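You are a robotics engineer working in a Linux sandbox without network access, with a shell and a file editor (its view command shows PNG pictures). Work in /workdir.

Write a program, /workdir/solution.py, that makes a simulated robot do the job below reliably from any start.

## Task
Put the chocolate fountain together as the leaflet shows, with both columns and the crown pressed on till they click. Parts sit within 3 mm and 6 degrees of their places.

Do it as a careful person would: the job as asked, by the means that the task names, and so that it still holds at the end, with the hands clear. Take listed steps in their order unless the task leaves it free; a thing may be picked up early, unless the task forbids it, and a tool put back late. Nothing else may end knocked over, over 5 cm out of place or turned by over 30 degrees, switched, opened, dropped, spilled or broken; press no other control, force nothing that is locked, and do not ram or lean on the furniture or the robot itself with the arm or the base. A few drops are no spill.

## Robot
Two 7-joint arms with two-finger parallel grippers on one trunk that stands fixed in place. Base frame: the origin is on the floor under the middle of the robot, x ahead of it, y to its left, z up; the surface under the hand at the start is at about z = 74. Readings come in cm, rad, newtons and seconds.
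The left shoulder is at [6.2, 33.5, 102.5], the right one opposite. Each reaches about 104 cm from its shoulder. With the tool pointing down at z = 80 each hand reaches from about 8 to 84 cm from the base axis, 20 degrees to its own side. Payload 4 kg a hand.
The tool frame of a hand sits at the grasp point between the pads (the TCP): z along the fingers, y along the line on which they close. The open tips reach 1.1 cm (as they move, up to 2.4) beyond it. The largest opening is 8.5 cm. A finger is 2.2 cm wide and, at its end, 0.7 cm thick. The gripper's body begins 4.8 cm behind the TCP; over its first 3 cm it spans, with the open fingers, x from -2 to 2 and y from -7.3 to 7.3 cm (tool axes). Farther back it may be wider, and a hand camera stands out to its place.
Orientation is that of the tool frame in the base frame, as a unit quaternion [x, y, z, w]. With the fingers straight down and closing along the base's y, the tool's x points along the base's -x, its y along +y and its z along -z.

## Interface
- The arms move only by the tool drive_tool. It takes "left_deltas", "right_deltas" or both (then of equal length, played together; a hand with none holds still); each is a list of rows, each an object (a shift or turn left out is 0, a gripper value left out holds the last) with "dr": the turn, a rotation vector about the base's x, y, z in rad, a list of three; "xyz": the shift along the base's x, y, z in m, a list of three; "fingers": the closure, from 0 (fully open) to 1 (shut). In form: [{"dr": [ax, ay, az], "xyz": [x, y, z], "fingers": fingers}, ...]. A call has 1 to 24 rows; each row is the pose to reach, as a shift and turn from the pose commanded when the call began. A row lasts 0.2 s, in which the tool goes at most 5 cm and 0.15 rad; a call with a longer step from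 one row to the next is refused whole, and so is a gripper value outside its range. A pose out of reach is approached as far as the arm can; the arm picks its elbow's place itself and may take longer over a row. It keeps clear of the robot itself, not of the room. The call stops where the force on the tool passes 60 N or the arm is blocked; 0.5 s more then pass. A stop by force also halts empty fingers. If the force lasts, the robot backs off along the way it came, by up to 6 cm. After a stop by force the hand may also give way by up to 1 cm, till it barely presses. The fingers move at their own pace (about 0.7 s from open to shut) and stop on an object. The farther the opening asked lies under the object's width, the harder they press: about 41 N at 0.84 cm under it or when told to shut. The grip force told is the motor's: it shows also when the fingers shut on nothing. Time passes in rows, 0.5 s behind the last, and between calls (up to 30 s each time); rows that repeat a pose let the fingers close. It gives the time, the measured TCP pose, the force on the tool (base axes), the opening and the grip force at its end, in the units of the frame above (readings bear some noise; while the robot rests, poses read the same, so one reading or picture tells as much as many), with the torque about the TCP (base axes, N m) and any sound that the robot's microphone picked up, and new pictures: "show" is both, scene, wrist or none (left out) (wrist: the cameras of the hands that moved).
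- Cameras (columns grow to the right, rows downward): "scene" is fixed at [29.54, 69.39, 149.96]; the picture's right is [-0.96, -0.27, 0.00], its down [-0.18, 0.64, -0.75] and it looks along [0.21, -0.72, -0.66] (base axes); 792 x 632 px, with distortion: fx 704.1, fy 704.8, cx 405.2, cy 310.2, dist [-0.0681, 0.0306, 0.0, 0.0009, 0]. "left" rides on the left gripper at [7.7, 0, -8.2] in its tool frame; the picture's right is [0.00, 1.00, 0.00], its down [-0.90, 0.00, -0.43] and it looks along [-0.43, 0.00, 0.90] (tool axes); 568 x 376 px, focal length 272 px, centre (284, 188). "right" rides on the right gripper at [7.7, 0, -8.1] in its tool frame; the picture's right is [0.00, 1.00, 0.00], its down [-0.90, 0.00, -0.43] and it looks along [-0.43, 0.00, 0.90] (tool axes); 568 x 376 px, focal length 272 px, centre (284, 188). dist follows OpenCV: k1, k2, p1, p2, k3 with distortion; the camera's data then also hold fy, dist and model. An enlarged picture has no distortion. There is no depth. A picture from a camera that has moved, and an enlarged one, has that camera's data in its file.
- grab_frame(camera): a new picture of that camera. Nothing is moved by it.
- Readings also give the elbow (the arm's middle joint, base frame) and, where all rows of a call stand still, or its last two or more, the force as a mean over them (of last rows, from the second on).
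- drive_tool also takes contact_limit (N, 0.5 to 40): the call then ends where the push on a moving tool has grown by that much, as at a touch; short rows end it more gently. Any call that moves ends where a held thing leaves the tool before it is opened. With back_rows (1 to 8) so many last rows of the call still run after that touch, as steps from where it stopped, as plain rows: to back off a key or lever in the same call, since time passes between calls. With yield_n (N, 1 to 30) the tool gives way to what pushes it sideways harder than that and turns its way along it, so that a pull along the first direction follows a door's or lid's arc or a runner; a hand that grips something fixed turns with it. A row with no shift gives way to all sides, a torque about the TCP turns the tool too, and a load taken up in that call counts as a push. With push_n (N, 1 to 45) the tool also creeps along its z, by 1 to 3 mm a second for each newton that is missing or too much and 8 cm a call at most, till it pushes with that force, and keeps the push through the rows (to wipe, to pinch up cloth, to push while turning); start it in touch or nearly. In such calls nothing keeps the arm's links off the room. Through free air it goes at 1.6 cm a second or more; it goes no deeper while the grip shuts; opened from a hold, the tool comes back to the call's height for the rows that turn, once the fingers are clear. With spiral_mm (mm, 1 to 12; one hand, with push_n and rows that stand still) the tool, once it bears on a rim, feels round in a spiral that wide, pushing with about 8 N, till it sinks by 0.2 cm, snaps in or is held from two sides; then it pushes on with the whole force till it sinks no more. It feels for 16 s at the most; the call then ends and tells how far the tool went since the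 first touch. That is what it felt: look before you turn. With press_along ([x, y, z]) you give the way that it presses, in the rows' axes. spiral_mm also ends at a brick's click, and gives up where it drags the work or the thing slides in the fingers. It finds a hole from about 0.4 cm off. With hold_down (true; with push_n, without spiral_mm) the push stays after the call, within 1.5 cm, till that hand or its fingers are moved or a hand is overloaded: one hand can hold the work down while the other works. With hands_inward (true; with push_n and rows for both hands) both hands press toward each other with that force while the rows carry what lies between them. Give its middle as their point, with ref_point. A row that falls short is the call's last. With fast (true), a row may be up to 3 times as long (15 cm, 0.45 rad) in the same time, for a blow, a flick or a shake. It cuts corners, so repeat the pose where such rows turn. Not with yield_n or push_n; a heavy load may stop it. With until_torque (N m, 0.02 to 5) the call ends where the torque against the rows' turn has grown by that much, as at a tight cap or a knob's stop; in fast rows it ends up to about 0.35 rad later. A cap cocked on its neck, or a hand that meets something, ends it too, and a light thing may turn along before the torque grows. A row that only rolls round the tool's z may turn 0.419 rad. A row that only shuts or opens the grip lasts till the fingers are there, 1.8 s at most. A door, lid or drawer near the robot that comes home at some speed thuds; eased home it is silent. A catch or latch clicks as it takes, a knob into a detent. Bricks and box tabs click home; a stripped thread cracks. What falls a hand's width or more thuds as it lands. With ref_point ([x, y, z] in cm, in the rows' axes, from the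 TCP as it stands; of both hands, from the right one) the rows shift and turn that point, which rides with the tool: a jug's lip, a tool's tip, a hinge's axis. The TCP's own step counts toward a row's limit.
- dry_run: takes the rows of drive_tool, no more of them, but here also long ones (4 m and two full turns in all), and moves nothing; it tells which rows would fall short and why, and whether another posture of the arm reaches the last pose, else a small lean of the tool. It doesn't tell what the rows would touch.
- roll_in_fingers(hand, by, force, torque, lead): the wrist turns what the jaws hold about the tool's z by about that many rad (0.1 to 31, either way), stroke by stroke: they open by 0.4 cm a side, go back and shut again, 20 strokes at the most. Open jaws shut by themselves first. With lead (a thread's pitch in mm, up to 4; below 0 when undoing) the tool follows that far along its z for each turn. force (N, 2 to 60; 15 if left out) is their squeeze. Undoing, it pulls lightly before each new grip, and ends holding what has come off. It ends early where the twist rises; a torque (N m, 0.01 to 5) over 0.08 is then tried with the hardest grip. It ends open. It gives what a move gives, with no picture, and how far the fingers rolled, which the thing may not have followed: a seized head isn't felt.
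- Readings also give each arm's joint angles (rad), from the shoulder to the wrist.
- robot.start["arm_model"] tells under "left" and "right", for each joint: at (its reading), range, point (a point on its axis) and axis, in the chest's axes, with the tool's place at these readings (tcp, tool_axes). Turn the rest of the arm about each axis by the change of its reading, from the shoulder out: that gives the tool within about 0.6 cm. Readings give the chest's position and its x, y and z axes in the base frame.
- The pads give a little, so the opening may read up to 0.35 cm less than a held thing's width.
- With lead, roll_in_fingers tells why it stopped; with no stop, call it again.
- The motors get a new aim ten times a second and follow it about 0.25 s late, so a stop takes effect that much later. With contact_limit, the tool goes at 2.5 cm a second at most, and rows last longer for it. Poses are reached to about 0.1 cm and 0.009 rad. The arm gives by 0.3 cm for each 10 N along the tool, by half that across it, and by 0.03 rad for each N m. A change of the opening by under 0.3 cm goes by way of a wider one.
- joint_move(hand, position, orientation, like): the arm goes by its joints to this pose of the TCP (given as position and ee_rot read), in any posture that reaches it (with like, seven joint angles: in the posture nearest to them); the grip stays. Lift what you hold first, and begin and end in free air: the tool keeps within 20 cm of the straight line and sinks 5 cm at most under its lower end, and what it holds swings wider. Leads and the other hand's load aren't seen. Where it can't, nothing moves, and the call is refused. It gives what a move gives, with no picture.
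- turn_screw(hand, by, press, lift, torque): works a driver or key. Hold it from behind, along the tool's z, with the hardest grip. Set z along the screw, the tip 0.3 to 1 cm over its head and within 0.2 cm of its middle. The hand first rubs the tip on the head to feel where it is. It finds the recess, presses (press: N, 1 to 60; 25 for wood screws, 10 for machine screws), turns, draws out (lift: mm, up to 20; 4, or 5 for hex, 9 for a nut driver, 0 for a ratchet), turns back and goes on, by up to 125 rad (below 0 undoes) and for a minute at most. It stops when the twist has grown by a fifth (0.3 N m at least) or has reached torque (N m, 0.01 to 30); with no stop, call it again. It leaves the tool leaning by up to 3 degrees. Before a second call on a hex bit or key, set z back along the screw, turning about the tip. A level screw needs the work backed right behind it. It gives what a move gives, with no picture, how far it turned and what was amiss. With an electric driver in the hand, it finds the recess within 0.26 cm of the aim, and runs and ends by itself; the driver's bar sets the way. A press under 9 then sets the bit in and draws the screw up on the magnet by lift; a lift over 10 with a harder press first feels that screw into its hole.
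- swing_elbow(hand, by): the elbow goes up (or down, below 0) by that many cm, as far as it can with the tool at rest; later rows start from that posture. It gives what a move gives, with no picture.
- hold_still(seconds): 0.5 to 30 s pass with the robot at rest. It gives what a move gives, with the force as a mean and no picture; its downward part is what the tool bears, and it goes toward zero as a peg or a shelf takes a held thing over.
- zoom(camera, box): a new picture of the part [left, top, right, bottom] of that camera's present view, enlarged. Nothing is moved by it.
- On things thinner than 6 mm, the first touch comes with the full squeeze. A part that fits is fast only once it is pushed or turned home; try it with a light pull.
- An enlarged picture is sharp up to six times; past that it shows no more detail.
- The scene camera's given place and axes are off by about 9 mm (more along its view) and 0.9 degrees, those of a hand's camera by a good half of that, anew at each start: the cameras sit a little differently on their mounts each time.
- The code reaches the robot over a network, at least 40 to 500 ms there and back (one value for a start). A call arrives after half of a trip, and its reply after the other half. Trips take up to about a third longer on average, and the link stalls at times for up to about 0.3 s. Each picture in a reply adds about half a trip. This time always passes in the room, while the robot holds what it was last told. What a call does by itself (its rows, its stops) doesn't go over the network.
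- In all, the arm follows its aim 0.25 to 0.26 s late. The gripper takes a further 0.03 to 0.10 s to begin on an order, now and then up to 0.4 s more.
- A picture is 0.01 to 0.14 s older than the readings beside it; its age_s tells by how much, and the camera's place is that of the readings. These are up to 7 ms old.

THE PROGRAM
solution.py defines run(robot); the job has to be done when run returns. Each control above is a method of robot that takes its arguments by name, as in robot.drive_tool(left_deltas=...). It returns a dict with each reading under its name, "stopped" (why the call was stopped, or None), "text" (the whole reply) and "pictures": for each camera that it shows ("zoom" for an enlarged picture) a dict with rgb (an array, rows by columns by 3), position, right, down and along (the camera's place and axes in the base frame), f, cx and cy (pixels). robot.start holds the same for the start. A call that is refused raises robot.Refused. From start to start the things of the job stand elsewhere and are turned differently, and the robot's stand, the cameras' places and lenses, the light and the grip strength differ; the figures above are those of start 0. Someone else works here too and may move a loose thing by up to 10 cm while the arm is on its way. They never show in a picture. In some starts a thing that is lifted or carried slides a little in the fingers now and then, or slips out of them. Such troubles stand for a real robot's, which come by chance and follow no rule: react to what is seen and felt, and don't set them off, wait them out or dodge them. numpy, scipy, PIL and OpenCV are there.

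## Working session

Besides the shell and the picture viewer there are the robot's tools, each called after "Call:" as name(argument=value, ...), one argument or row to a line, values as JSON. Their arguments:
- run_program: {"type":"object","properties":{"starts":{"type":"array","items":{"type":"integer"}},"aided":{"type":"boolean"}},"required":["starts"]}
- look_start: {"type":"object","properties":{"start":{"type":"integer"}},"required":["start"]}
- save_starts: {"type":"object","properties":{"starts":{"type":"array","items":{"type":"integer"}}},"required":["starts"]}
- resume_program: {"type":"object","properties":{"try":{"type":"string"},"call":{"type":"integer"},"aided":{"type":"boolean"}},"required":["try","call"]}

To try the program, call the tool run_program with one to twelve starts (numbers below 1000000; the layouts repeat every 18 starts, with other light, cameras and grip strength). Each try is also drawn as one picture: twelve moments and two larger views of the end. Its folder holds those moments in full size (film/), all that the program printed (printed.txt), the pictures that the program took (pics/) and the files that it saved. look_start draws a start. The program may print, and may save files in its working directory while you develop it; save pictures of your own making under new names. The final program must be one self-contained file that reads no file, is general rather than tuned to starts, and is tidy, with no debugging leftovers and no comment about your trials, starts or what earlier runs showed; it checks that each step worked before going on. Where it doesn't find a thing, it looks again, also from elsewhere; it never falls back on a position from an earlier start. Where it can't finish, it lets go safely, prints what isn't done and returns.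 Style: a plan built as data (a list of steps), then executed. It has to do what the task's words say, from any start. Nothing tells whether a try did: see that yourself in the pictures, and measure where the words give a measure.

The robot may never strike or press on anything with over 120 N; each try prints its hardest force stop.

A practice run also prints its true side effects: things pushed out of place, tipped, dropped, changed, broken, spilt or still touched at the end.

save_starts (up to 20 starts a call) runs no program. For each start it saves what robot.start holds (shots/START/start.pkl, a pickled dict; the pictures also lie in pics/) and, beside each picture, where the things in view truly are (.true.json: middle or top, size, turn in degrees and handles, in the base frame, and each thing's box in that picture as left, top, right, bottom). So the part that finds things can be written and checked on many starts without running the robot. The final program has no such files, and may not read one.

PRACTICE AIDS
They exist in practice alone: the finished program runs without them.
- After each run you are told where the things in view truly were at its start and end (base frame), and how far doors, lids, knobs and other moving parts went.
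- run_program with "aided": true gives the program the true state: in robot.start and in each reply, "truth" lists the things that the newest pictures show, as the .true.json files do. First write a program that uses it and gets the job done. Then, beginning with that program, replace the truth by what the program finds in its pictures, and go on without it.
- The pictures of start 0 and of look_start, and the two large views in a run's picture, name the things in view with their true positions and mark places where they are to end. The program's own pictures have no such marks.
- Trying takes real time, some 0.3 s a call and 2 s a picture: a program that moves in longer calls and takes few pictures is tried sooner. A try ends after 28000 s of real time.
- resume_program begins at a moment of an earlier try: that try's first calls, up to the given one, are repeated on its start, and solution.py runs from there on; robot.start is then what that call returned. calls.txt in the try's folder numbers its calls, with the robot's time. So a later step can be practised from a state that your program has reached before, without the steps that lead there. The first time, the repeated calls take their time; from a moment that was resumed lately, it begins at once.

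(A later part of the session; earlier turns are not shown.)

```bash
cd /workdir && ls . src dev && cat build.sh && cat src/00_head.py src/10_shapes.py
```

```text
.:
build.sh
dev
lib0.py
lib1.py
mont.py
pics
runs
shots
solution.py
src
src_v1
start0
v

dev:
common.py
dims.py
hook.py
mount0.npy
sum.sh
t1.py
t2.py
t3.py
t4.py
t5.py
t6.py
t7.py
x1.py
xc.py

src:
00_head.py
10_shapes.py
20_vision.py
25_fit.py
27_hunt.py
30_arms.py
40_plan.py
50_bench.py
60_job.py
#!/bin/sh
# build.sh dev|final
cd /workdir
cat src/*.py > solution.py
[ "$1" = dev ] && cat dev/hook.py $2 >> solution.py
python3 -c "import solution"
"""Puts the chocolate fountain together in the order of its leaflet.

The parts are found by matching their known outlines to the edges in the hand cameras' pictures.
A hand grips a part leaning, so that its camera looks down along the part's axis and the auger can
pass the gripper's body.  Lengths are in cm, angles in rad; poses are 4 x 4 matrices in the base
frame.  A part's own frame has its origin in the middle of its foot and z along its axis.
"""
from contextlib import suppress
from dataclasses import dataclass

import cv2
import numpy as np
from scipy.optimize import least_squares
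from scipy.spatial.transform import Rotation

HANDS = ("left", "right")
UP = np.array([0.0, 0.0, 1.0])
FULL_OPENING = 8.5


# ---------------------------------------------------------------- geometry

def pose_of(shift=(0.0, 0.0, 0.0), turn=(0.0, 0.0, 0.0)):
    pose = np.eye(4)
    pose[:3, :3] = cv2.Rodrigues(np.array(turn, float))[0]
    pose[:3, 3] = shift
    return pose


def nudged(pose, shift=(0.0, 0.0, 0.0), turn=(0.0, 0.0, 0.0), about=None):
    """The pose turned about a point (its own origin if none is given), then shifted."""
    about = pose[:3, 3] if about is None else about
    return pose_of(about + np.asarray(shift), turn) @ pose_of(-about) @ pose


def inverse(pose):
    return np.linalg.inv(pose)


def transform(pose, points):
    return np.asarray(points) @ pose[:3, :3].T + pose[:3, 3]


def on_axis(pose, height):
    return pose[:3, 3] + height * pose[:3, 2]


def turn_between(start, end):
    return Rotation.from_matrix(end[:3, :3] @ start[:3, :3].T).as_rotvec()


def turn_onto(direction, target):
    """The shortest turn that lays one unit vector on another."""
    normal = np.cross(direction, target)
    return unit(normal) * np.arctan2(norm(normal), direction @ target)


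def between(start, end, share):
    return nudged(start, share * (end - start)[:3, 3], share * turn_between(start, end))


def spun(pose, angle):
    """The pose turned about its own z."""
    return pose @ pose_of(turn=angle * UP)


def raised(pose, height):
    """The pose, lifted to a height if it lies under that."""
    return nudged(pose, max(height - pose[2, 3], 0) * UP)


def tilt_of(pose):
    return float(np.arccos(np.clip(pose[2, 2], -1, 1)))


def yaw_of(pose):
    return float(np.arctan2(pose[1, 0], pose[0, 0]))


def wrapped(angle, period=2 * np.pi):
    return (angle + period / 2) % period - period / 2


def norm(vectors):
    return np.linalg.norm(vectors, axis=-1)


def unit(vectors):
    return vectors / (norm(vectors)[..., None] + 1e-12)


def ring(radius, height, angles):
    return np.stack(np.broadcast_arrays(radius * np.cos(angles), radius * np.sin(angles), height), -1)


def tip_reach(opening):
    """How far the fingertips reach beyond the TCP; they swing on links."""
    return float(np.sqrt(5.715 ** 2 - (opening / 2 - 0.5) ** 2) - 3.25)


def finger_boxes(opening):
    """Boxes (low corner, high corner) round the finger on the tool's +y side, in tool axes."""
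    face, tip = opening / 2, tip_reach(opening)
    return [((-1.1, face, tip - 3.8), (1.1, face + 0.7, tip)),
            ((-0.8, face + 0.7, tip - 4.0), (0.8, face + 1.5, tip - 0.8)),
            ((-1.9, face + 0.4, tip - 5.2), (1.9, face + 3.3, tip - 3.4)),
            ((-1.9, 0.75 * face + 0.5, tip - 7.2), (1.9, 0.7 * face + 4.3, tip - 5.0)),
            ((-1.9, 0.35 * face + 0.5, -8.5), (1.9, 0.3 * face + 6.1, tip - 6.5))]


def box_corners(low, high):
    return np.array([[x, y, z] for x in (low[0], high[0]) for y in (low[1], high[1])
                     for z in (low[2], high[2])])


# ---------------------------------------------------------------- shapes

class Shape:
    """A turned part.  Its profile runs anticlockwise as (radius, height, whether the edge is sharp)."""

    CELL, MARGIN = 0.02, 8.0

    def __init__(self, profile, hull=None):
        self.profile = np.array([corner[:2] for corner in profile], float)
        self.sharp = [bool(corner[2]) for corner in profile]
        self.hull = self.profile if hull is None else np.array(hull, float)
        self.radius, self.height = self.hull.max(0)
        self.surface = ring(*self.hull.T[..., None], np.arange(24) * np.pi / 12).reshape(-1, 3)
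        self.inside = cv2.erode(self._section(self.profile), np.ones((3, 3), np.uint8)).astype(bool)
        self.distances = cv2.distanceTransform(1 - self._section(self.hull), cv2.DIST_L2, 5) * self.CELL

    def _section(self, profile):
        section = np.zeros(self._cell(self.height + self.MARGIN, self.radius + self.MARGIN), np.uint8)
        return cv2.fillPoly(section, [np.c_[self._cell(profile[:, 1], profile[:, 0])[::-1]]], 1)

    def _cell(self, height, radius):
        return np.int32((height + self.MARGIN) / self.CELL + 0.5), np.int32(radius / self.CELL + 0.5)

    def _look_up(self, section, points):
        row, column = self._cell(points[..., 2], np.hypot(points[..., 0], points[..., 1]))
        return section[np.clip(row, 0, len(section) - 1), np.minimum(column, section.shape[1] - 1)]

    def contains(self, points):
        return self._look_up(self.inside, points)

    def distance(self, points):
        """How far points in the part's frame lie from it, up to MARGIN."""
        return self._look_up(self.distances, points)

    def middle(self, pose):
        return on_axis(pose, self.height / 2)

    def placed(self, middle, axis):
        return pose_of(middle, turn_onto(UP, axis)) @ pose_of(-self.height / 2 * UP)

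    def resting_height(self, tilts):
        """The height of its middle over a level surface that it touches."""
        radii, heights = self.hull.T[..., None]
        return (radii * np.sin(tilts) + (self.height / 2 - heights) * np.cos(tilts)).max(0)

    def hides(self, points, eye):
        """Which of the points the part hides from the eye (all in the part's frame)."""
        rays = unit(eye - points)
        size = np.hypot(self.radius, self.height / 2)
        to_middle = [0, 0, self.height / 2] - points
        closest = (to_middle * rays).sum(1)
        near = (norm(to_middle - closest[:, None] * rays) < size) & (closest > -size)
        steps = np.maximum(closest[near] - size, 0.1)[:, None] + np.arange(0, 2 * size, 0.15)
        hidden = np.zeros(len(points), bool)
        hidden[near] = self.contains(points[near, None] + steps[..., None] * rays[near, None]).any(1)
        return hidden

    def curves(self, eye, spacing):
        """Yields points and tangents of the sharp rims and of the silhouette."""
        distance, bearing = np.hypot(eye[0], eye[1]), np.arctan2(eye[1], eye[0])
        sides = np.roll(self.profile, -1, 0) - self.profile
        normals = unit(sides[:, ::-1] * [1, -1])
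        for index, (radius, height) in enumerate(self.profile):
            if radius > 0:
                count = int(np.clip(2 * np.pi * radius / spacing, 12, 140))
                angles = np.arange(count) * 2 * np.pi / count
                if not self.sharp[index]:
                    sight = np.c_[distance * np.cos(angles - bearing) - radius, np.full(count, eye[2] - height)]
                    angles = angles[(sight @ normals[index]) * (sight @ normals[index - 1]) < 0]
                yield ring(radius, height, angles), ring(1.0, 0.0, angles + np.pi / 2)
            outward, upward = normals[index]
            grazing = outward * radius - upward * (eye[2] - height)
            count = int(norm(sides[index]) * distance / norm(eye - [0, 0, height]) / spacing + 0.5)
            if abs(grazing) < outward * distance and count:
                line = self.profile[index] + (np.arange(count)[:, None] + 0.5) / count * sides[index]
                for side in (-1, 1):
                    angles = np.full(count, bearing + side * np.arccos(grazing / (outward * distance)))
                    yield ring(*line.T, angles), ring(*unit(sides[index]), angles)

    def edges(self, eye, spacing):
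        points, tangents = map(np.concatenate, zip(*self.curves(eye, spacing)))
        seen = ~self.hides(points, eye)
        return points[seen], tangents[seen]


class Auger(Shape):
    """A shaft with a helical flight that tapers at both ends; the square socket lies along x and y."""

    FLIGHT_RADIUS, END_RADIUS, PITCH, THICKNESS, START, TURNS, TAPER = 1.145, 0.49, 1.705, 0.15, 2.46, 6.0, 0.428

    def flight_radius(self, turns):
        return np.interp(turns, (0, self.TAPER, self.TURNS - self.TAPER, self.TURNS),
                         (self.END_RADIUS, self.FLIGHT_RADIUS, self.FLIGHT_RADIUS, self.END_RADIUS), 0, 0)

    def contains(self, points):
        x, y, z = np.moveaxis(points, -1, 0)
        off = wrapped(z - self.START - self.PITCH * np.arctan2(y, x) / (2 * np.pi), self.PITCH)
        within = np.hypot(x, y) < self.flight_radius((z - off - self.START) / self.PITCH) - 0.03
        return (within & (np.abs(off) < self.THICKNESS / 2)) | super().contains(points)

    def curves(self, eye, spacing):
        yield from super().curves(eye, spacing)
        turns = np.arange(0, self.TURNS, spacing / (2 * np.pi * self.FLIGHT_RADIUS))
        rim = ring(self.flight_radius(turns), self.START + self.PITCH * turns, 2 * np.pi * turns)
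        yield rim, unit(np.gradient(rim, axis=0))


class Spindle(Shape):
    """The base's round shaft with the square, pointed drive on top; the square lies along x and y."""

    LEVELS = ((0.325, 8.9), (0.325, 9.9), (0.15, 10.3))

    def contains(self, points):
        halves, heights = zip(*self.LEVELS)
        half = np.interp(points[..., 2], heights, halves, left=0, right=0)
        return (np.abs(points[..., :2]).max(-1) < half - 0.02) | super().contains(points)

    def curves(self, eye, spacing):
        yield from super().curves(eye, spacing)
        diagonals = np.pi / 4 + np.arange(5) * np.pi / 2
        corners = np.array([ring(half * np.sqrt(2), height, diagonals) for half, height in self.LEVELS])
        for starts, ends in ((corners[:, :-1], corners[:, 1:]), (corners[:-1, :4], corners[1:, :4])):
            for start, end in zip(starts.reshape(-1, 3), ends.reshape(-1, 3)):
                count = int(1.5 * norm(np.cross(end - start, unit(eye - start))) / spacing + 0.5)
                shares = (np.arange(count)[:, None] + 1) / (count + 1)
                yield start + shares * (end - start), np.tile(unit(end - start), (count, 1))


SHAPES = {
    "base": Shape([(0, 0, 0), (6.6, 0, 0), (7.15, 0.6, 0), (6.6, 6.6, 0), (6.5, 6.82, 0), (6.2, 7.0, 0),
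                   (0.57, 7.0, 0), (0.57, 8.82, 0), (0.5, 8.9, 1), (0.35, 8.9, 0), (0.35, 9.9, 0),
                   (0.12, 10.3, 0), (0, 10.3, 0)]),
    "spindle": Spindle([(0, 7.0, 0), (0.595, 7.0, 1), (0.595, 8.8, 0), (0.49, 8.9, 1), (0, 8.9, 0)],
                       hull=[(0, 7.0), (0.595, 7.0), (0.595, 8.9), (0.2, 10.3), (0, 10.3)]),
    "stand": Shape([(0, 0, 0), (3.4, 0, 0), (3.47, 0.1, 0), (3.45, 1.3, 1), (3.35, 1.4, 0), (0, 1.4, 0)]),
    "basin": Shape([(0.65, 0, 0), (5.5, 0, 0), (7.21, 0.55, 0), (8.87, 4.0, 1), (8.35, 4.0, 1), (7.11, 0.97, 1),
                    (5.4, 0.4, 0), (1.35, 0.4, 1), (1.35, 1.65, 0), (1.2, 1.8, 1), (0.65, 1.8, 1)]),
    "auger": Auger([(0, 0, 0), (0.8, 0, 0), (0.8, 1.8, 1), (0.43, 2.3, 0), (0.43, 14.45, 0), (0.3, 14.6, 0),
                    (0, 14.6, 0)],
                   hull=[(0, 0), (0.8, 0), (0.8, 2.4), (1.15, 3.1), (1.15, 12.0), (0.43, 12.8), (0.43, 14.6), (0, 14.6)]),
    "lower column": Shape([(1.4, 0, 0), (1.75, 0, 0), (1.75, 4.9, 0), (2.15, 4.9, 0), (2.15, 5.2, 1),
                           (1.75, 5.2, 1), (1.75, 9.0, 0), (1.63, 9.5, 1), (1.4, 9.5, 1)]),
    "upper column": Shape([(1.8, 0, 0), (2.15, 0, 0), (2.15, 1.85, 1), (1.75, 1.85, 1), (1.75, 7.35, 0),
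                           (1.63, 7.85, 1), (1.4, 7.85, 1), (1.4, 1.5, 0), (1.8, 1.5, 0)]),
    "large tier": Shape([(5.9, 0, 0), (6.2, 0, 1), (4.73, 1.25, 0), (2.15, 1.8, 1), (2.15, 3.2, 1), (1.8, 3.2, 1),
                         (1.8, 1.4, 0), (4.6, 0.9, 0)]),
    "middle tier": Shape([(4.6, 0, 0), (4.9, 0, 1), (3.96, 1.1, 1), (2.15, 1.6, 1), (2.15, 4.0, 1), (1.8, 4.0, 1),
                          (1.8, 1.2, 0), (3.85, 0.8, 0)]),
    "small tier": Shape([(3.45, 0, 0), (3.7, 0, 1), (3.24, 0.9, 1), (2.15, 1.3, 1), (2.15, 2.5, 1), (1.8, 2.5, 1),
                         (1.8, 0.9, 0), (3.1, 0.6, 0)]),
    "crown": Shape([(1.8, 0, 0), (2.15, 0, 0), (2.15, 1.7, 0), (2.8, 2.6, 1), (2.5, 2.6, 1), (1.4, 1.5, 1),
                    (1.4, 1.2, 0), (1.8, 1.2, 0)]),
}
```

```bash
cd /workdir && cat src/20_vision.py src/25_fit.py src/27_hunt.py
```

```text
# ---------------------------------------------------------------- vision

def sample(image, pixels):
    """The image at pixels given as rows by columns by 2."""
    return cv2.remap(image, pixels.astype(np.float32), None, cv2.INTER_LINEAR, borderMode=cv2.BORDER_REPLICATE)


class View:
    """A picture from a hand camera.  mounts[hand] corrects the camera's given place and axes."""

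    def __init__(self, picture, hand, tool, opening, mounts):
        self.hand, self.tool, self.opening, self.mounts = hand, tool, opening, mounts
        self.given = np.eye(4)
        self.given[:3] = np.column_stack([picture[key] for key in ("right", "down", "along", "position")])
        self.focal = picture["f"]
        self.centre = np.array([picture["cx"], picture["cy"]]) - 0.5
        self.image = cv2.GaussianBlur(np.asarray(picture["rgb"], np.float32), (0, 0), 0.7)
        self.size = np.array(self.image.shape[1::-1])
        self.grain, self.directions = self._edge_directions()

    @property
    def camera(self):
        return self.given @ self.mounts[self.hand]

    def _edge_directions(self):
        """The noise level, and each pixel's edge normal at twice its angle, fading where edges are weak."""
        across, down = (cv2.Sobel(self.image, -1, *order) / 8 for order in ((1, 0), (0, 1)))
        xx, yy, xy = (across ** 2).sum(2), (down ** 2).sum(2), (across * down).sum(2)
        grain = max(float(np.sqrt(np.median(xx + yy))), 1.0)
        return grain, np.dstack([xx - yy, 2 * xy]) / (xx + yy + (3.5 * grain) ** 2)[..., None]

    def project(self, points, camera=None):
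        camera = self.camera if camera is None else camera
        local = (points - camera[:3, 3]) @ camera[:3, :3]
        return self.centre + self.focal * local[..., :2] / np.maximum(local[..., 2:], 0.5)

    def scale_at(self, point):
        """Pixels for each cm."""
        return self.focal / max((point - self.camera[:3, 3]) @ self.camera[:3, 2], 4.0)

    def clear_area(self):
        """1 where the picture shows the room, 0 on the hand's own fingers and at the border."""
        area = np.zeros(self.image.shape[:2], np.float32)
        area[3:-3, 3:-3] = 1
        for low, high in finger_boxes(self.opening):
            for side in (-1, 1):
                corners = box_corners(np.array(low) - 0.06, np.array(high) + 0.06) * [1, side, 1]
                pixels = np.rint(self.project(transform(self.tool, corners))).astype(np.int32)
                cv2.fillConvexPoly(area, cv2.convexHull(pixels), 0)
        return area

    def find_edges(self, pixels, normals, reach):
        """The nearest strong edge along each normal, and whether there is one."""
        steps = np.arange(-reach - 1, reach + 1.01, 0.25)
        lines = pixels[:, None] + steps[:, None] * normals[:, None]
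        beside = (normals[:, ::-1] * [1, -1])[:, None]
        colours = sum(sample(self.image, lines + side * beside) for side in (-1.2, 0, 1.2)) / 3
        slope = norm(colours[:, 4:] - colours[:, :-4])
        inner, steps = slope[:, 2:-2], steps[4:-4]
        peaks = (inner >= slope[:, 1:-3]) & (inner > slope[:, 3:-1]) & (inner > 2.5 * self.grain)
        best = (peaks * np.sqrt(inner) * np.exp(-(steps / reach) ** 2)).argmax(1)
        rows = np.arange(len(pixels))
        before, at, after = (slope[rows, best + offset] for offset in (0, 2, 4))
        vertex = np.clip(0.25 * (after - before) / np.maximum(2 * at - before - after, 1e-6), -0.25, 0.25)
        found = pixels + (steps[best] + vertex)[:, None] * normals
        aligned = (unit(sample(self.directions, found[None])[0]) * doubled(normals)).sum(1) > 0.6
        return found, peaks[rows, best] & aligned


def doubled(normals):
    x, y = normals[..., 0], normals[..., 1]
    return np.stack([x * x - y * y, 2 * x * y], -1)


class Outline:
    """The edges that a view would show of a shape at a pose; covers are (shape, pose) of things in the way."""

    def __init__(self, view, shape, pose, covers=(), gap=3.0):
        self.view = view
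        eye = view.camera[:3, 3]
        spacing = gap / view.scale_at(on_axis(pose, shape.height))
        points, tangents = shape.edges(transform(inverse(pose), eye), spacing)
        placed = transform(pose, points)
        pixels = view.project(placed)
        along = view.project(transform(pose, points + 0.01 * tangents)) - pixels
        seen = sample(view.clear_area(), pixels[None])[0] > 0.99 if len(points) else np.zeros(0, bool)
        for cover, place in covers:
            into = inverse(place)
            seen[seen] = ~cover.hides(transform(into, placed[seen]), transform(into, eye))
        self.whole = len(points)
        self.points, self.pixels = points[seen], pixels[seen]
        self.normals = unit(along[seen, ::-1] * [1, -1])

    def agreement(self, poses):
        """For each of the poses nearby, the sum of how well the picture's edges run along the outline."""
        if not len(self.points):
            return np.zeros(len(poses))
        placed = self.points @ poses[:, :3, :3].transpose(0, 2, 1) + poses[:, None, :3, 3]
        return (sample(self.view.directions, self.view.project(placed)) * doubled(self.normals)).sum((1, 2))

    def matches(self, reach):
        """The outline's points that have an edge near them, those edges' pixels and their normals."""
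        if not len(self.points):
            return self.points, self.pixels, self.normals
        found, good = self.view.find_edges(self.pixels, self.normals, reach)
        return self.points[good], found[good], self.normals[good]


@dataclass
class Sighting:
    """A fitted pose; of the outline's points that were in view, so many lay on an edge."""
    pose: np.ndarray
    matched: int
    in_view: int

    @property
    def share(self):
        return self.matched / (self.in_view + 8)

    @property
    def evidence(self):
        return self.matched - 0.4 * self.in_view


def best_of(sightings):
    return max(sightings, key=lambda sighting: sighting.share)


def grid(reach, step):
    steps = np.arange(-np.ceil(reach / step), np.ceil(reach / step) + 1) * step
    return np.stack(np.meshgrid(steps, steps), -1).reshape(-1, 2)


def snap(views, shape, pose, reach, covers=()):
    """The pose, shifted level by up to reach to where the outline agrees best with the pictures."""
    scale = max(view.scale_at(on_axis(pose, shape.height)) for view in views)
    shifts = grid(reach, 1.2 / scale)
    poses = np.tile(pose, (len(shifts), 1, 1))
    poses[:, :2, 3] += shifts
    scores = sum(Outline(view, shape, pose, covers, gap=5.0).agreement(poses) for view in views)
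    return poses[np.argmax(scores - 1e-3 * norm(shifts))]


def judge(views, shape, pose, covers=()):
    matched = in_view = 0
    for view in views:
        outline = Outline(view, shape, pose, covers)
        points, found, _ = outline.matches(1.5)
        tolerance = max(0.8, 0.025 * view.scale_at(on_axis(pose, shape.height)))
        matched += int((norm(view.project(transform(pose, points)) - found) < tolerance).sum())
        in_view += len(outline.points)
    return Sighting(pose, matched, in_view)


def fit(views, shape, guess, slack, covers=(), frame=None, reaches=(3.0, 2.0, 1.5)):
    """Fits the outline to the edges.  slack: how far the guess may be off along and about the frame's axes."""
    frame = pose_of(on_axis(guess, shape.height / 2)) if frame is None else frame
    motions = np.diag(slack)[np.array(slack) > 0]
    in_frame = inverse(frame) @ guess

    def placed(amounts):
        motion = amounts @ motions
        return frame @ pose_of(motion[:3], motion[3:]) @ in_frame

    def misses(amounts):
        pose = placed(amounts)
        return np.concatenate([((view.project(transform(pose, points)) - found) * normals).sum(1)
                               for view, (points, found, normals) in zip(views, matches)])

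    amounts, identity = np.zeros(len(motions)), np.eye(len(motions))
    for reach in reaches:
        matches = [Outline(view, shape, placed(amounts), covers).matches(reach) for view in views]
        for _ in range(4):
            miss = misses(amounts)
            slopes = np.array([misses(amounts + 1e-3 * step) - miss for step in identity]) / 1e-3
            weighted = slopes / (1 + (miss / (0.4 * reach)) ** 2) ** 2
            amounts = amounts - np.linalg.solve(weighted @ slopes.T + identity, weighted @ miss + amounts)
    return judge(views, shape, placed(amounts), covers)


class TableMap:
    """A grid over the work area, on which the rims of upright parts are looked for."""

    CORNER, CELL, CELLS = np.array([12.0, -66.0]), 0.2, (440, 680)

    def __init__(self, view, level):
        self.view, self.level = view, level
        self.places = self.CORNER + self.CELL * np.stack(np.indices(self.CELLS), -1)
        self.clear = view.clear_area()

    def _rim_scores(self, radius, height):
        pixels = self.view.project(np.dstack([self.places, np.full(self.CELLS, self.level + height)]))
        flat = sample(self.view.image, pixels)
        along_x, along_y = (cv2.Sobel(flat, -1, *order) / 8 for order in ((0, 1), (1, 0)))
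        xx, yy, xy = (np.einsum("ijk,ijk->ij", a, b) for a, b in
                      ((along_x, along_x), (along_y, along_y), (along_x, along_y)))
        weight = sample(self.clear, pixels) / (xx + yy + (3.5 * self.view.grain) ** 2)
        steps = np.arange(-int(radius / self.CELL) - 2, int(radius / self.CELL) + 3)
        offsets = np.stack(np.meshgrid(steps, steps, indexing="ij"), -1)
        band = np.maximum(1 - np.abs(norm(offsets) - radius / self.CELL), 0)
        kernel = doubled(unit(offsets)) * (band / band.sum())[..., None]
        return sum(cv2.filter2D(field * weight, -1, kernel[..., index], borderType=cv2.BORDER_CONSTANT)
                   for index, field in enumerate((xx - yy, 2 * xy)))

    def candidates(self, rims, count):
        """The places where circles of these (radius, height) show best."""
        scores = np.mean([cv2.dilate(self._rim_scores(*rim), np.ones((2, 2))) for rim in rims], 0)
        for _ in range(count):
            cell = np.unravel_index(scores.argmax(), scores.shape)
            if scores[cell] > 0.15:
                yield pose_of([*self.places[cell], self.level])
            scores[norm(self.places - self.places[cell]) < 2.5] = 0


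RIMS = {
    "base": ((6.58, 6.65), (7.15, 0.6)),
    "stand": ((3.45, 1.35),),
    "basin": ((8.87, 4.0), (8.35, 4.0), (7.11, 0.97)),
    "lower column": ((1.7, 9.5), (1.38, 9.5), (2.15, 5.2)),
    "upper column": ((1.7, 7.85), (1.38, 7.85), (2.15, 1.85)),
    "large tier": ((6.2, 0.0), (2.15, 3.2), (1.8, 3.2)),
    "middle tier": ((4.9, 0.0), (3.96, 1.1), (2.15, 4.0), (1.8, 4.0)),
    "small tier": ((3.7, 0.0), (3.24, 0.9), (2.15, 2.5), (1.8, 2.5)),
    "crown": ((2.8, 2.6), (2.5, 2.6), (1.4, 1.5)),
}


def spot(view, name, level, depth_slack, count=4):
    """Sightings of an upright part anywhere in a view."""
    shape = SHAPES[name]
    sightings = [fit([view], shape, snap([view], shape, guess, 0.4), (0.5, 0.5, depth_slack, 0, 0, 0),
                     reaches=(2.0, 1.5))
                 for guess in TableMap(view, level).candidates(RIMS[name], count)]
    return [sighting for sighting in sightings if sighting.evidence > 0]


def identify(views, names, level, depth_slack):
    """For each part, the (view, sighting) pairs at the place where the views agree best that it stands."""
    claims = []
    for name in names:
        seen = [(view, sighting) for view in views for sighting in spot(view, name, level, depth_slack)]
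        for _, leader in seen:
            group = [pair for pair in seen if norm(pair[1].pose[:2, 3] - leader.pose[:2, 3]) < 3.0]
            strength = sum(sighting.evidence / np.sqrt(sighting.in_view) for _, sighting in group)
            claims.append((strength, name, leader.pose[:2, 3], group))
    found, taken = {}, []
    for strength, name, place, group in sorted(claims, key=lambda claim: -claim[0]):
        radius = SHAPES[name].radius
        if name not in found and all(norm(place - other) > 0.8 * (radius + size) for other, size in taken):
            found[name] = group
            taken.append((place, radius))
    return found


def calibrate(views, groups, mounts, level):
    """Adjusts the cameras' mounts, the table's level and the parts' places till all views agree."""
    names = list(groups)
    places = [np.median([sighting.pose[:2, 3] for _, sighting in groups[name]], 0) for name in names]
    first = np.concatenate([np.zeros(12), [level], *places])
    slack = np.concatenate([[1.0] * 3, [0.02] * 3] * 2 + [[0.3], [3.0] * 2 * len(names)])

    def adopt(values):
        mounts.update({hand: pose_of(*mount) for hand, mount in zip(HANDS, values[:12].reshape(2, 2, 3))})
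        return {name: pose_of([*place, values[12]]) for name, place in zip(names, values[13:].reshape(-1, 2))}

    def misses(values, matches):
        poses = adopt(values)
        return np.concatenate([(values - first) / slack * 0.3] + [
            ((view.project(transform(poses[name], points)) - found) * normals).sum(1)
            for name, view, (points, found, normals) in matches])

    def solved(values, matches, spread):
        return least_squares(misses, values, x_scale=slack, loss="cauchy", f_scale=spread, args=(matches,),
                             max_nfev=25).x

    matches = [(name, view, Outline(view, SHAPES[name], sighting.pose, gap=8.0).matches(1.5))
               for name in names for view, sighting in groups[name]]
    values = solved(solved(first, matches, 6.0), matches, 1.0)
    for reach in (2.0, 1.5):
        poses = adopt(values)
        values = solved(values, [(name, view, Outline(view, SHAPES[name], poses[name]).matches(reach))
                                 for name in names for view in views], 0.4)
    return adopt(values), values[12]



class EdgeMap:
    """How near each pixel of a view lies to an edge of each direction that the known things don't account for."""

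    BINS = 8

    def __init__(self, view, known):
        self.view, self.clear = view, view.clear_area()
        unexplained = self.clear.copy()
        for shape, pose in known:
            for pixel in Outline(view, shape, pose, known).pixels:
                cv2.circle(unexplained, np.rint(pixel).astype(int).tolist(), 2, 0, -1)
        normals = doubled(ring(1.0, 0.0, np.arange(self.BINS) * np.pi / self.BINS))
        self.distances = [cv2.distanceTransform(np.uint8(unexplained * (view.directions @ normal) < 0.4), cv2.DIST_L2, 3)
                          for normal in normals]

    def scores(self, templates, middles, axes, reach):
        """For each pose, how much nearer than by chance the template's points lie to edges; reach is in pixels."""
        nearness = [np.maximum(1 - distance / reach, 0) for distance in self.distances]
        merit = np.array([self.clear * (near - 0.7 * cv2.blur(near, (41, 41)) - 0.15) for near in nearness])
        rays = unit(self.view.camera[:3, 3] - middles)
        facing = np.clip((rays * axes).sum(1), -1, 1)
        lengthwise = unit(axes - facing[:, None] * rays)
        centre, along, across = (np.float32(self.view.project(middles + offset))[:, :, None]
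                                 for offset in (0, lengthwise, np.cross(lengthwise, rays)))
        along, across = along - centre, across - centre
        u, v, angle = templates[:, np.rint(np.arccos(facing) / np.pi * (templates.shape[1] - 1)).astype(int)]
        column, row = (np.clip(centre[:, i] + u * along[:, i] + v * across[:, i] + 0.5, 0, size - 1).astype(np.int32)
                       for i, size in enumerate(self.view.size.tolist()))
        bins = np.rint((angle + np.arctan2(along[:, 1], along[:, 0])) * (self.BINS / np.pi)).astype(np.int32)
        return merit[bins % self.BINS, row, column].mean(1)


def templates_of(shape, distance=36.0, count=72):
    """The outline as seen from 0 to 180 degrees off the axis: its points along and across that, and their normals."""
    templates = []
    for slant in np.linspace(0.02, np.pi - 0.02, 37):
        axes = pose_of(turn=(0, slant, 0))[:3, :3] * [-1, 1, 1]
        points, tangents = shape.edges(shape.height / 2 * UP + distance * axes[:, 2], 0.2)
        chosen = np.linspace(0, len(points) - 1, count).astype(int)
        local = (np.array([points, points + 0.01 * tangents])[:, chosen] - shape.height / 2 * UP) @ axes
        flat, onward = local[..., :2] / (1 - local[..., 2:] / distance)
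        templates.append([*flat.T, np.arctan2(*(onward - flat).T[::-1]) + np.pi / 2])
    return np.float32(templates).transpose(1, 0, 2)


def scatter(shape, centre, level, known, dice, count=80000):
    """Middles and axes of poses in which a part may have come to rest: on the table, or on the known things."""
    angles = np.linspace(0, np.pi, 181)
    heights = np.pad(shape.resting_height(angles), 1, constant_values=np.inf)
    stable = angles[(heights[1:-1] < heights[:-2]) & (heights[1:-1] < heights[2:])]
    odds = np.sin(stable) + 0.15
    tilts = np.r_[dice.choice(stable, count, p=odds / odds.sum()), np.abs(dice.normal(0, 1.2, count))]
    supports = np.vstack([transform(pose, other.surface) for other, pose in known] + [[*centre, level]])
    middles = np.r_[np.c_[centre + dice.normal(0, 14, (count, 2)), np.full(count, level)],
                    dice.choice(supports, count) + dice.normal(0, 2, (count, 3))]
    middles[:, 2] += shape.resting_height(tilts) * np.repeat([1.0, 0.6], count)
    return middles, ring(np.sin(tilts), np.cos(tilts), dice.uniform(0, 2 * np.pi, 2 * count))


def hunt(edge_maps, shape, centre, level, known):
    """The likeliest poses of a part that may lie any way: the best of many are varied and sifted, ever more finely."""
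    dice, templates = np.random.default_rng(0), templates_of(Shape(np.c_[shape.profile, shape.sharp]))
    middles, axes = scatter(shape, centre, level, known, dice)
    for reach, keep in ((9, 4000), (7, 2500), (5, 1500), (4, 800), (3, 400), (2.5, 200), (2, 100), (2, 10)):
        order = np.argsort(-sum(edge_map.scores(templates, middles, axes, reach) for edge_map in edge_maps))
        niches = np.rint(np.c_[middles / 2.5, axes * 1.4][order])
        best = order[np.sort(np.unique(niches, axis=0, return_index=True)[1])[:keep]]
        survivors = middles[best], axes[best]
        noise = dice.normal(0, reach / 14, (2, 20000 // keep + 2, len(best), 3)) * dice.random((1, 1, len(best), 1))
        noise[:, 0] = 0
        middles = (survivors[0] + noise[0]).reshape(-1, 3)
        axes = unit(survivors[1] + noise[1] / max(shape.radius, shape.height / 2)).reshape(-1, 3)
        middles[:, 2] = np.maximum(middles[:, 2], level + shape.resting_height(np.arccos(axes[:, 2])))
    return [shape.placed(middle, axis) for middle, axis in zip(*survivors)]
```

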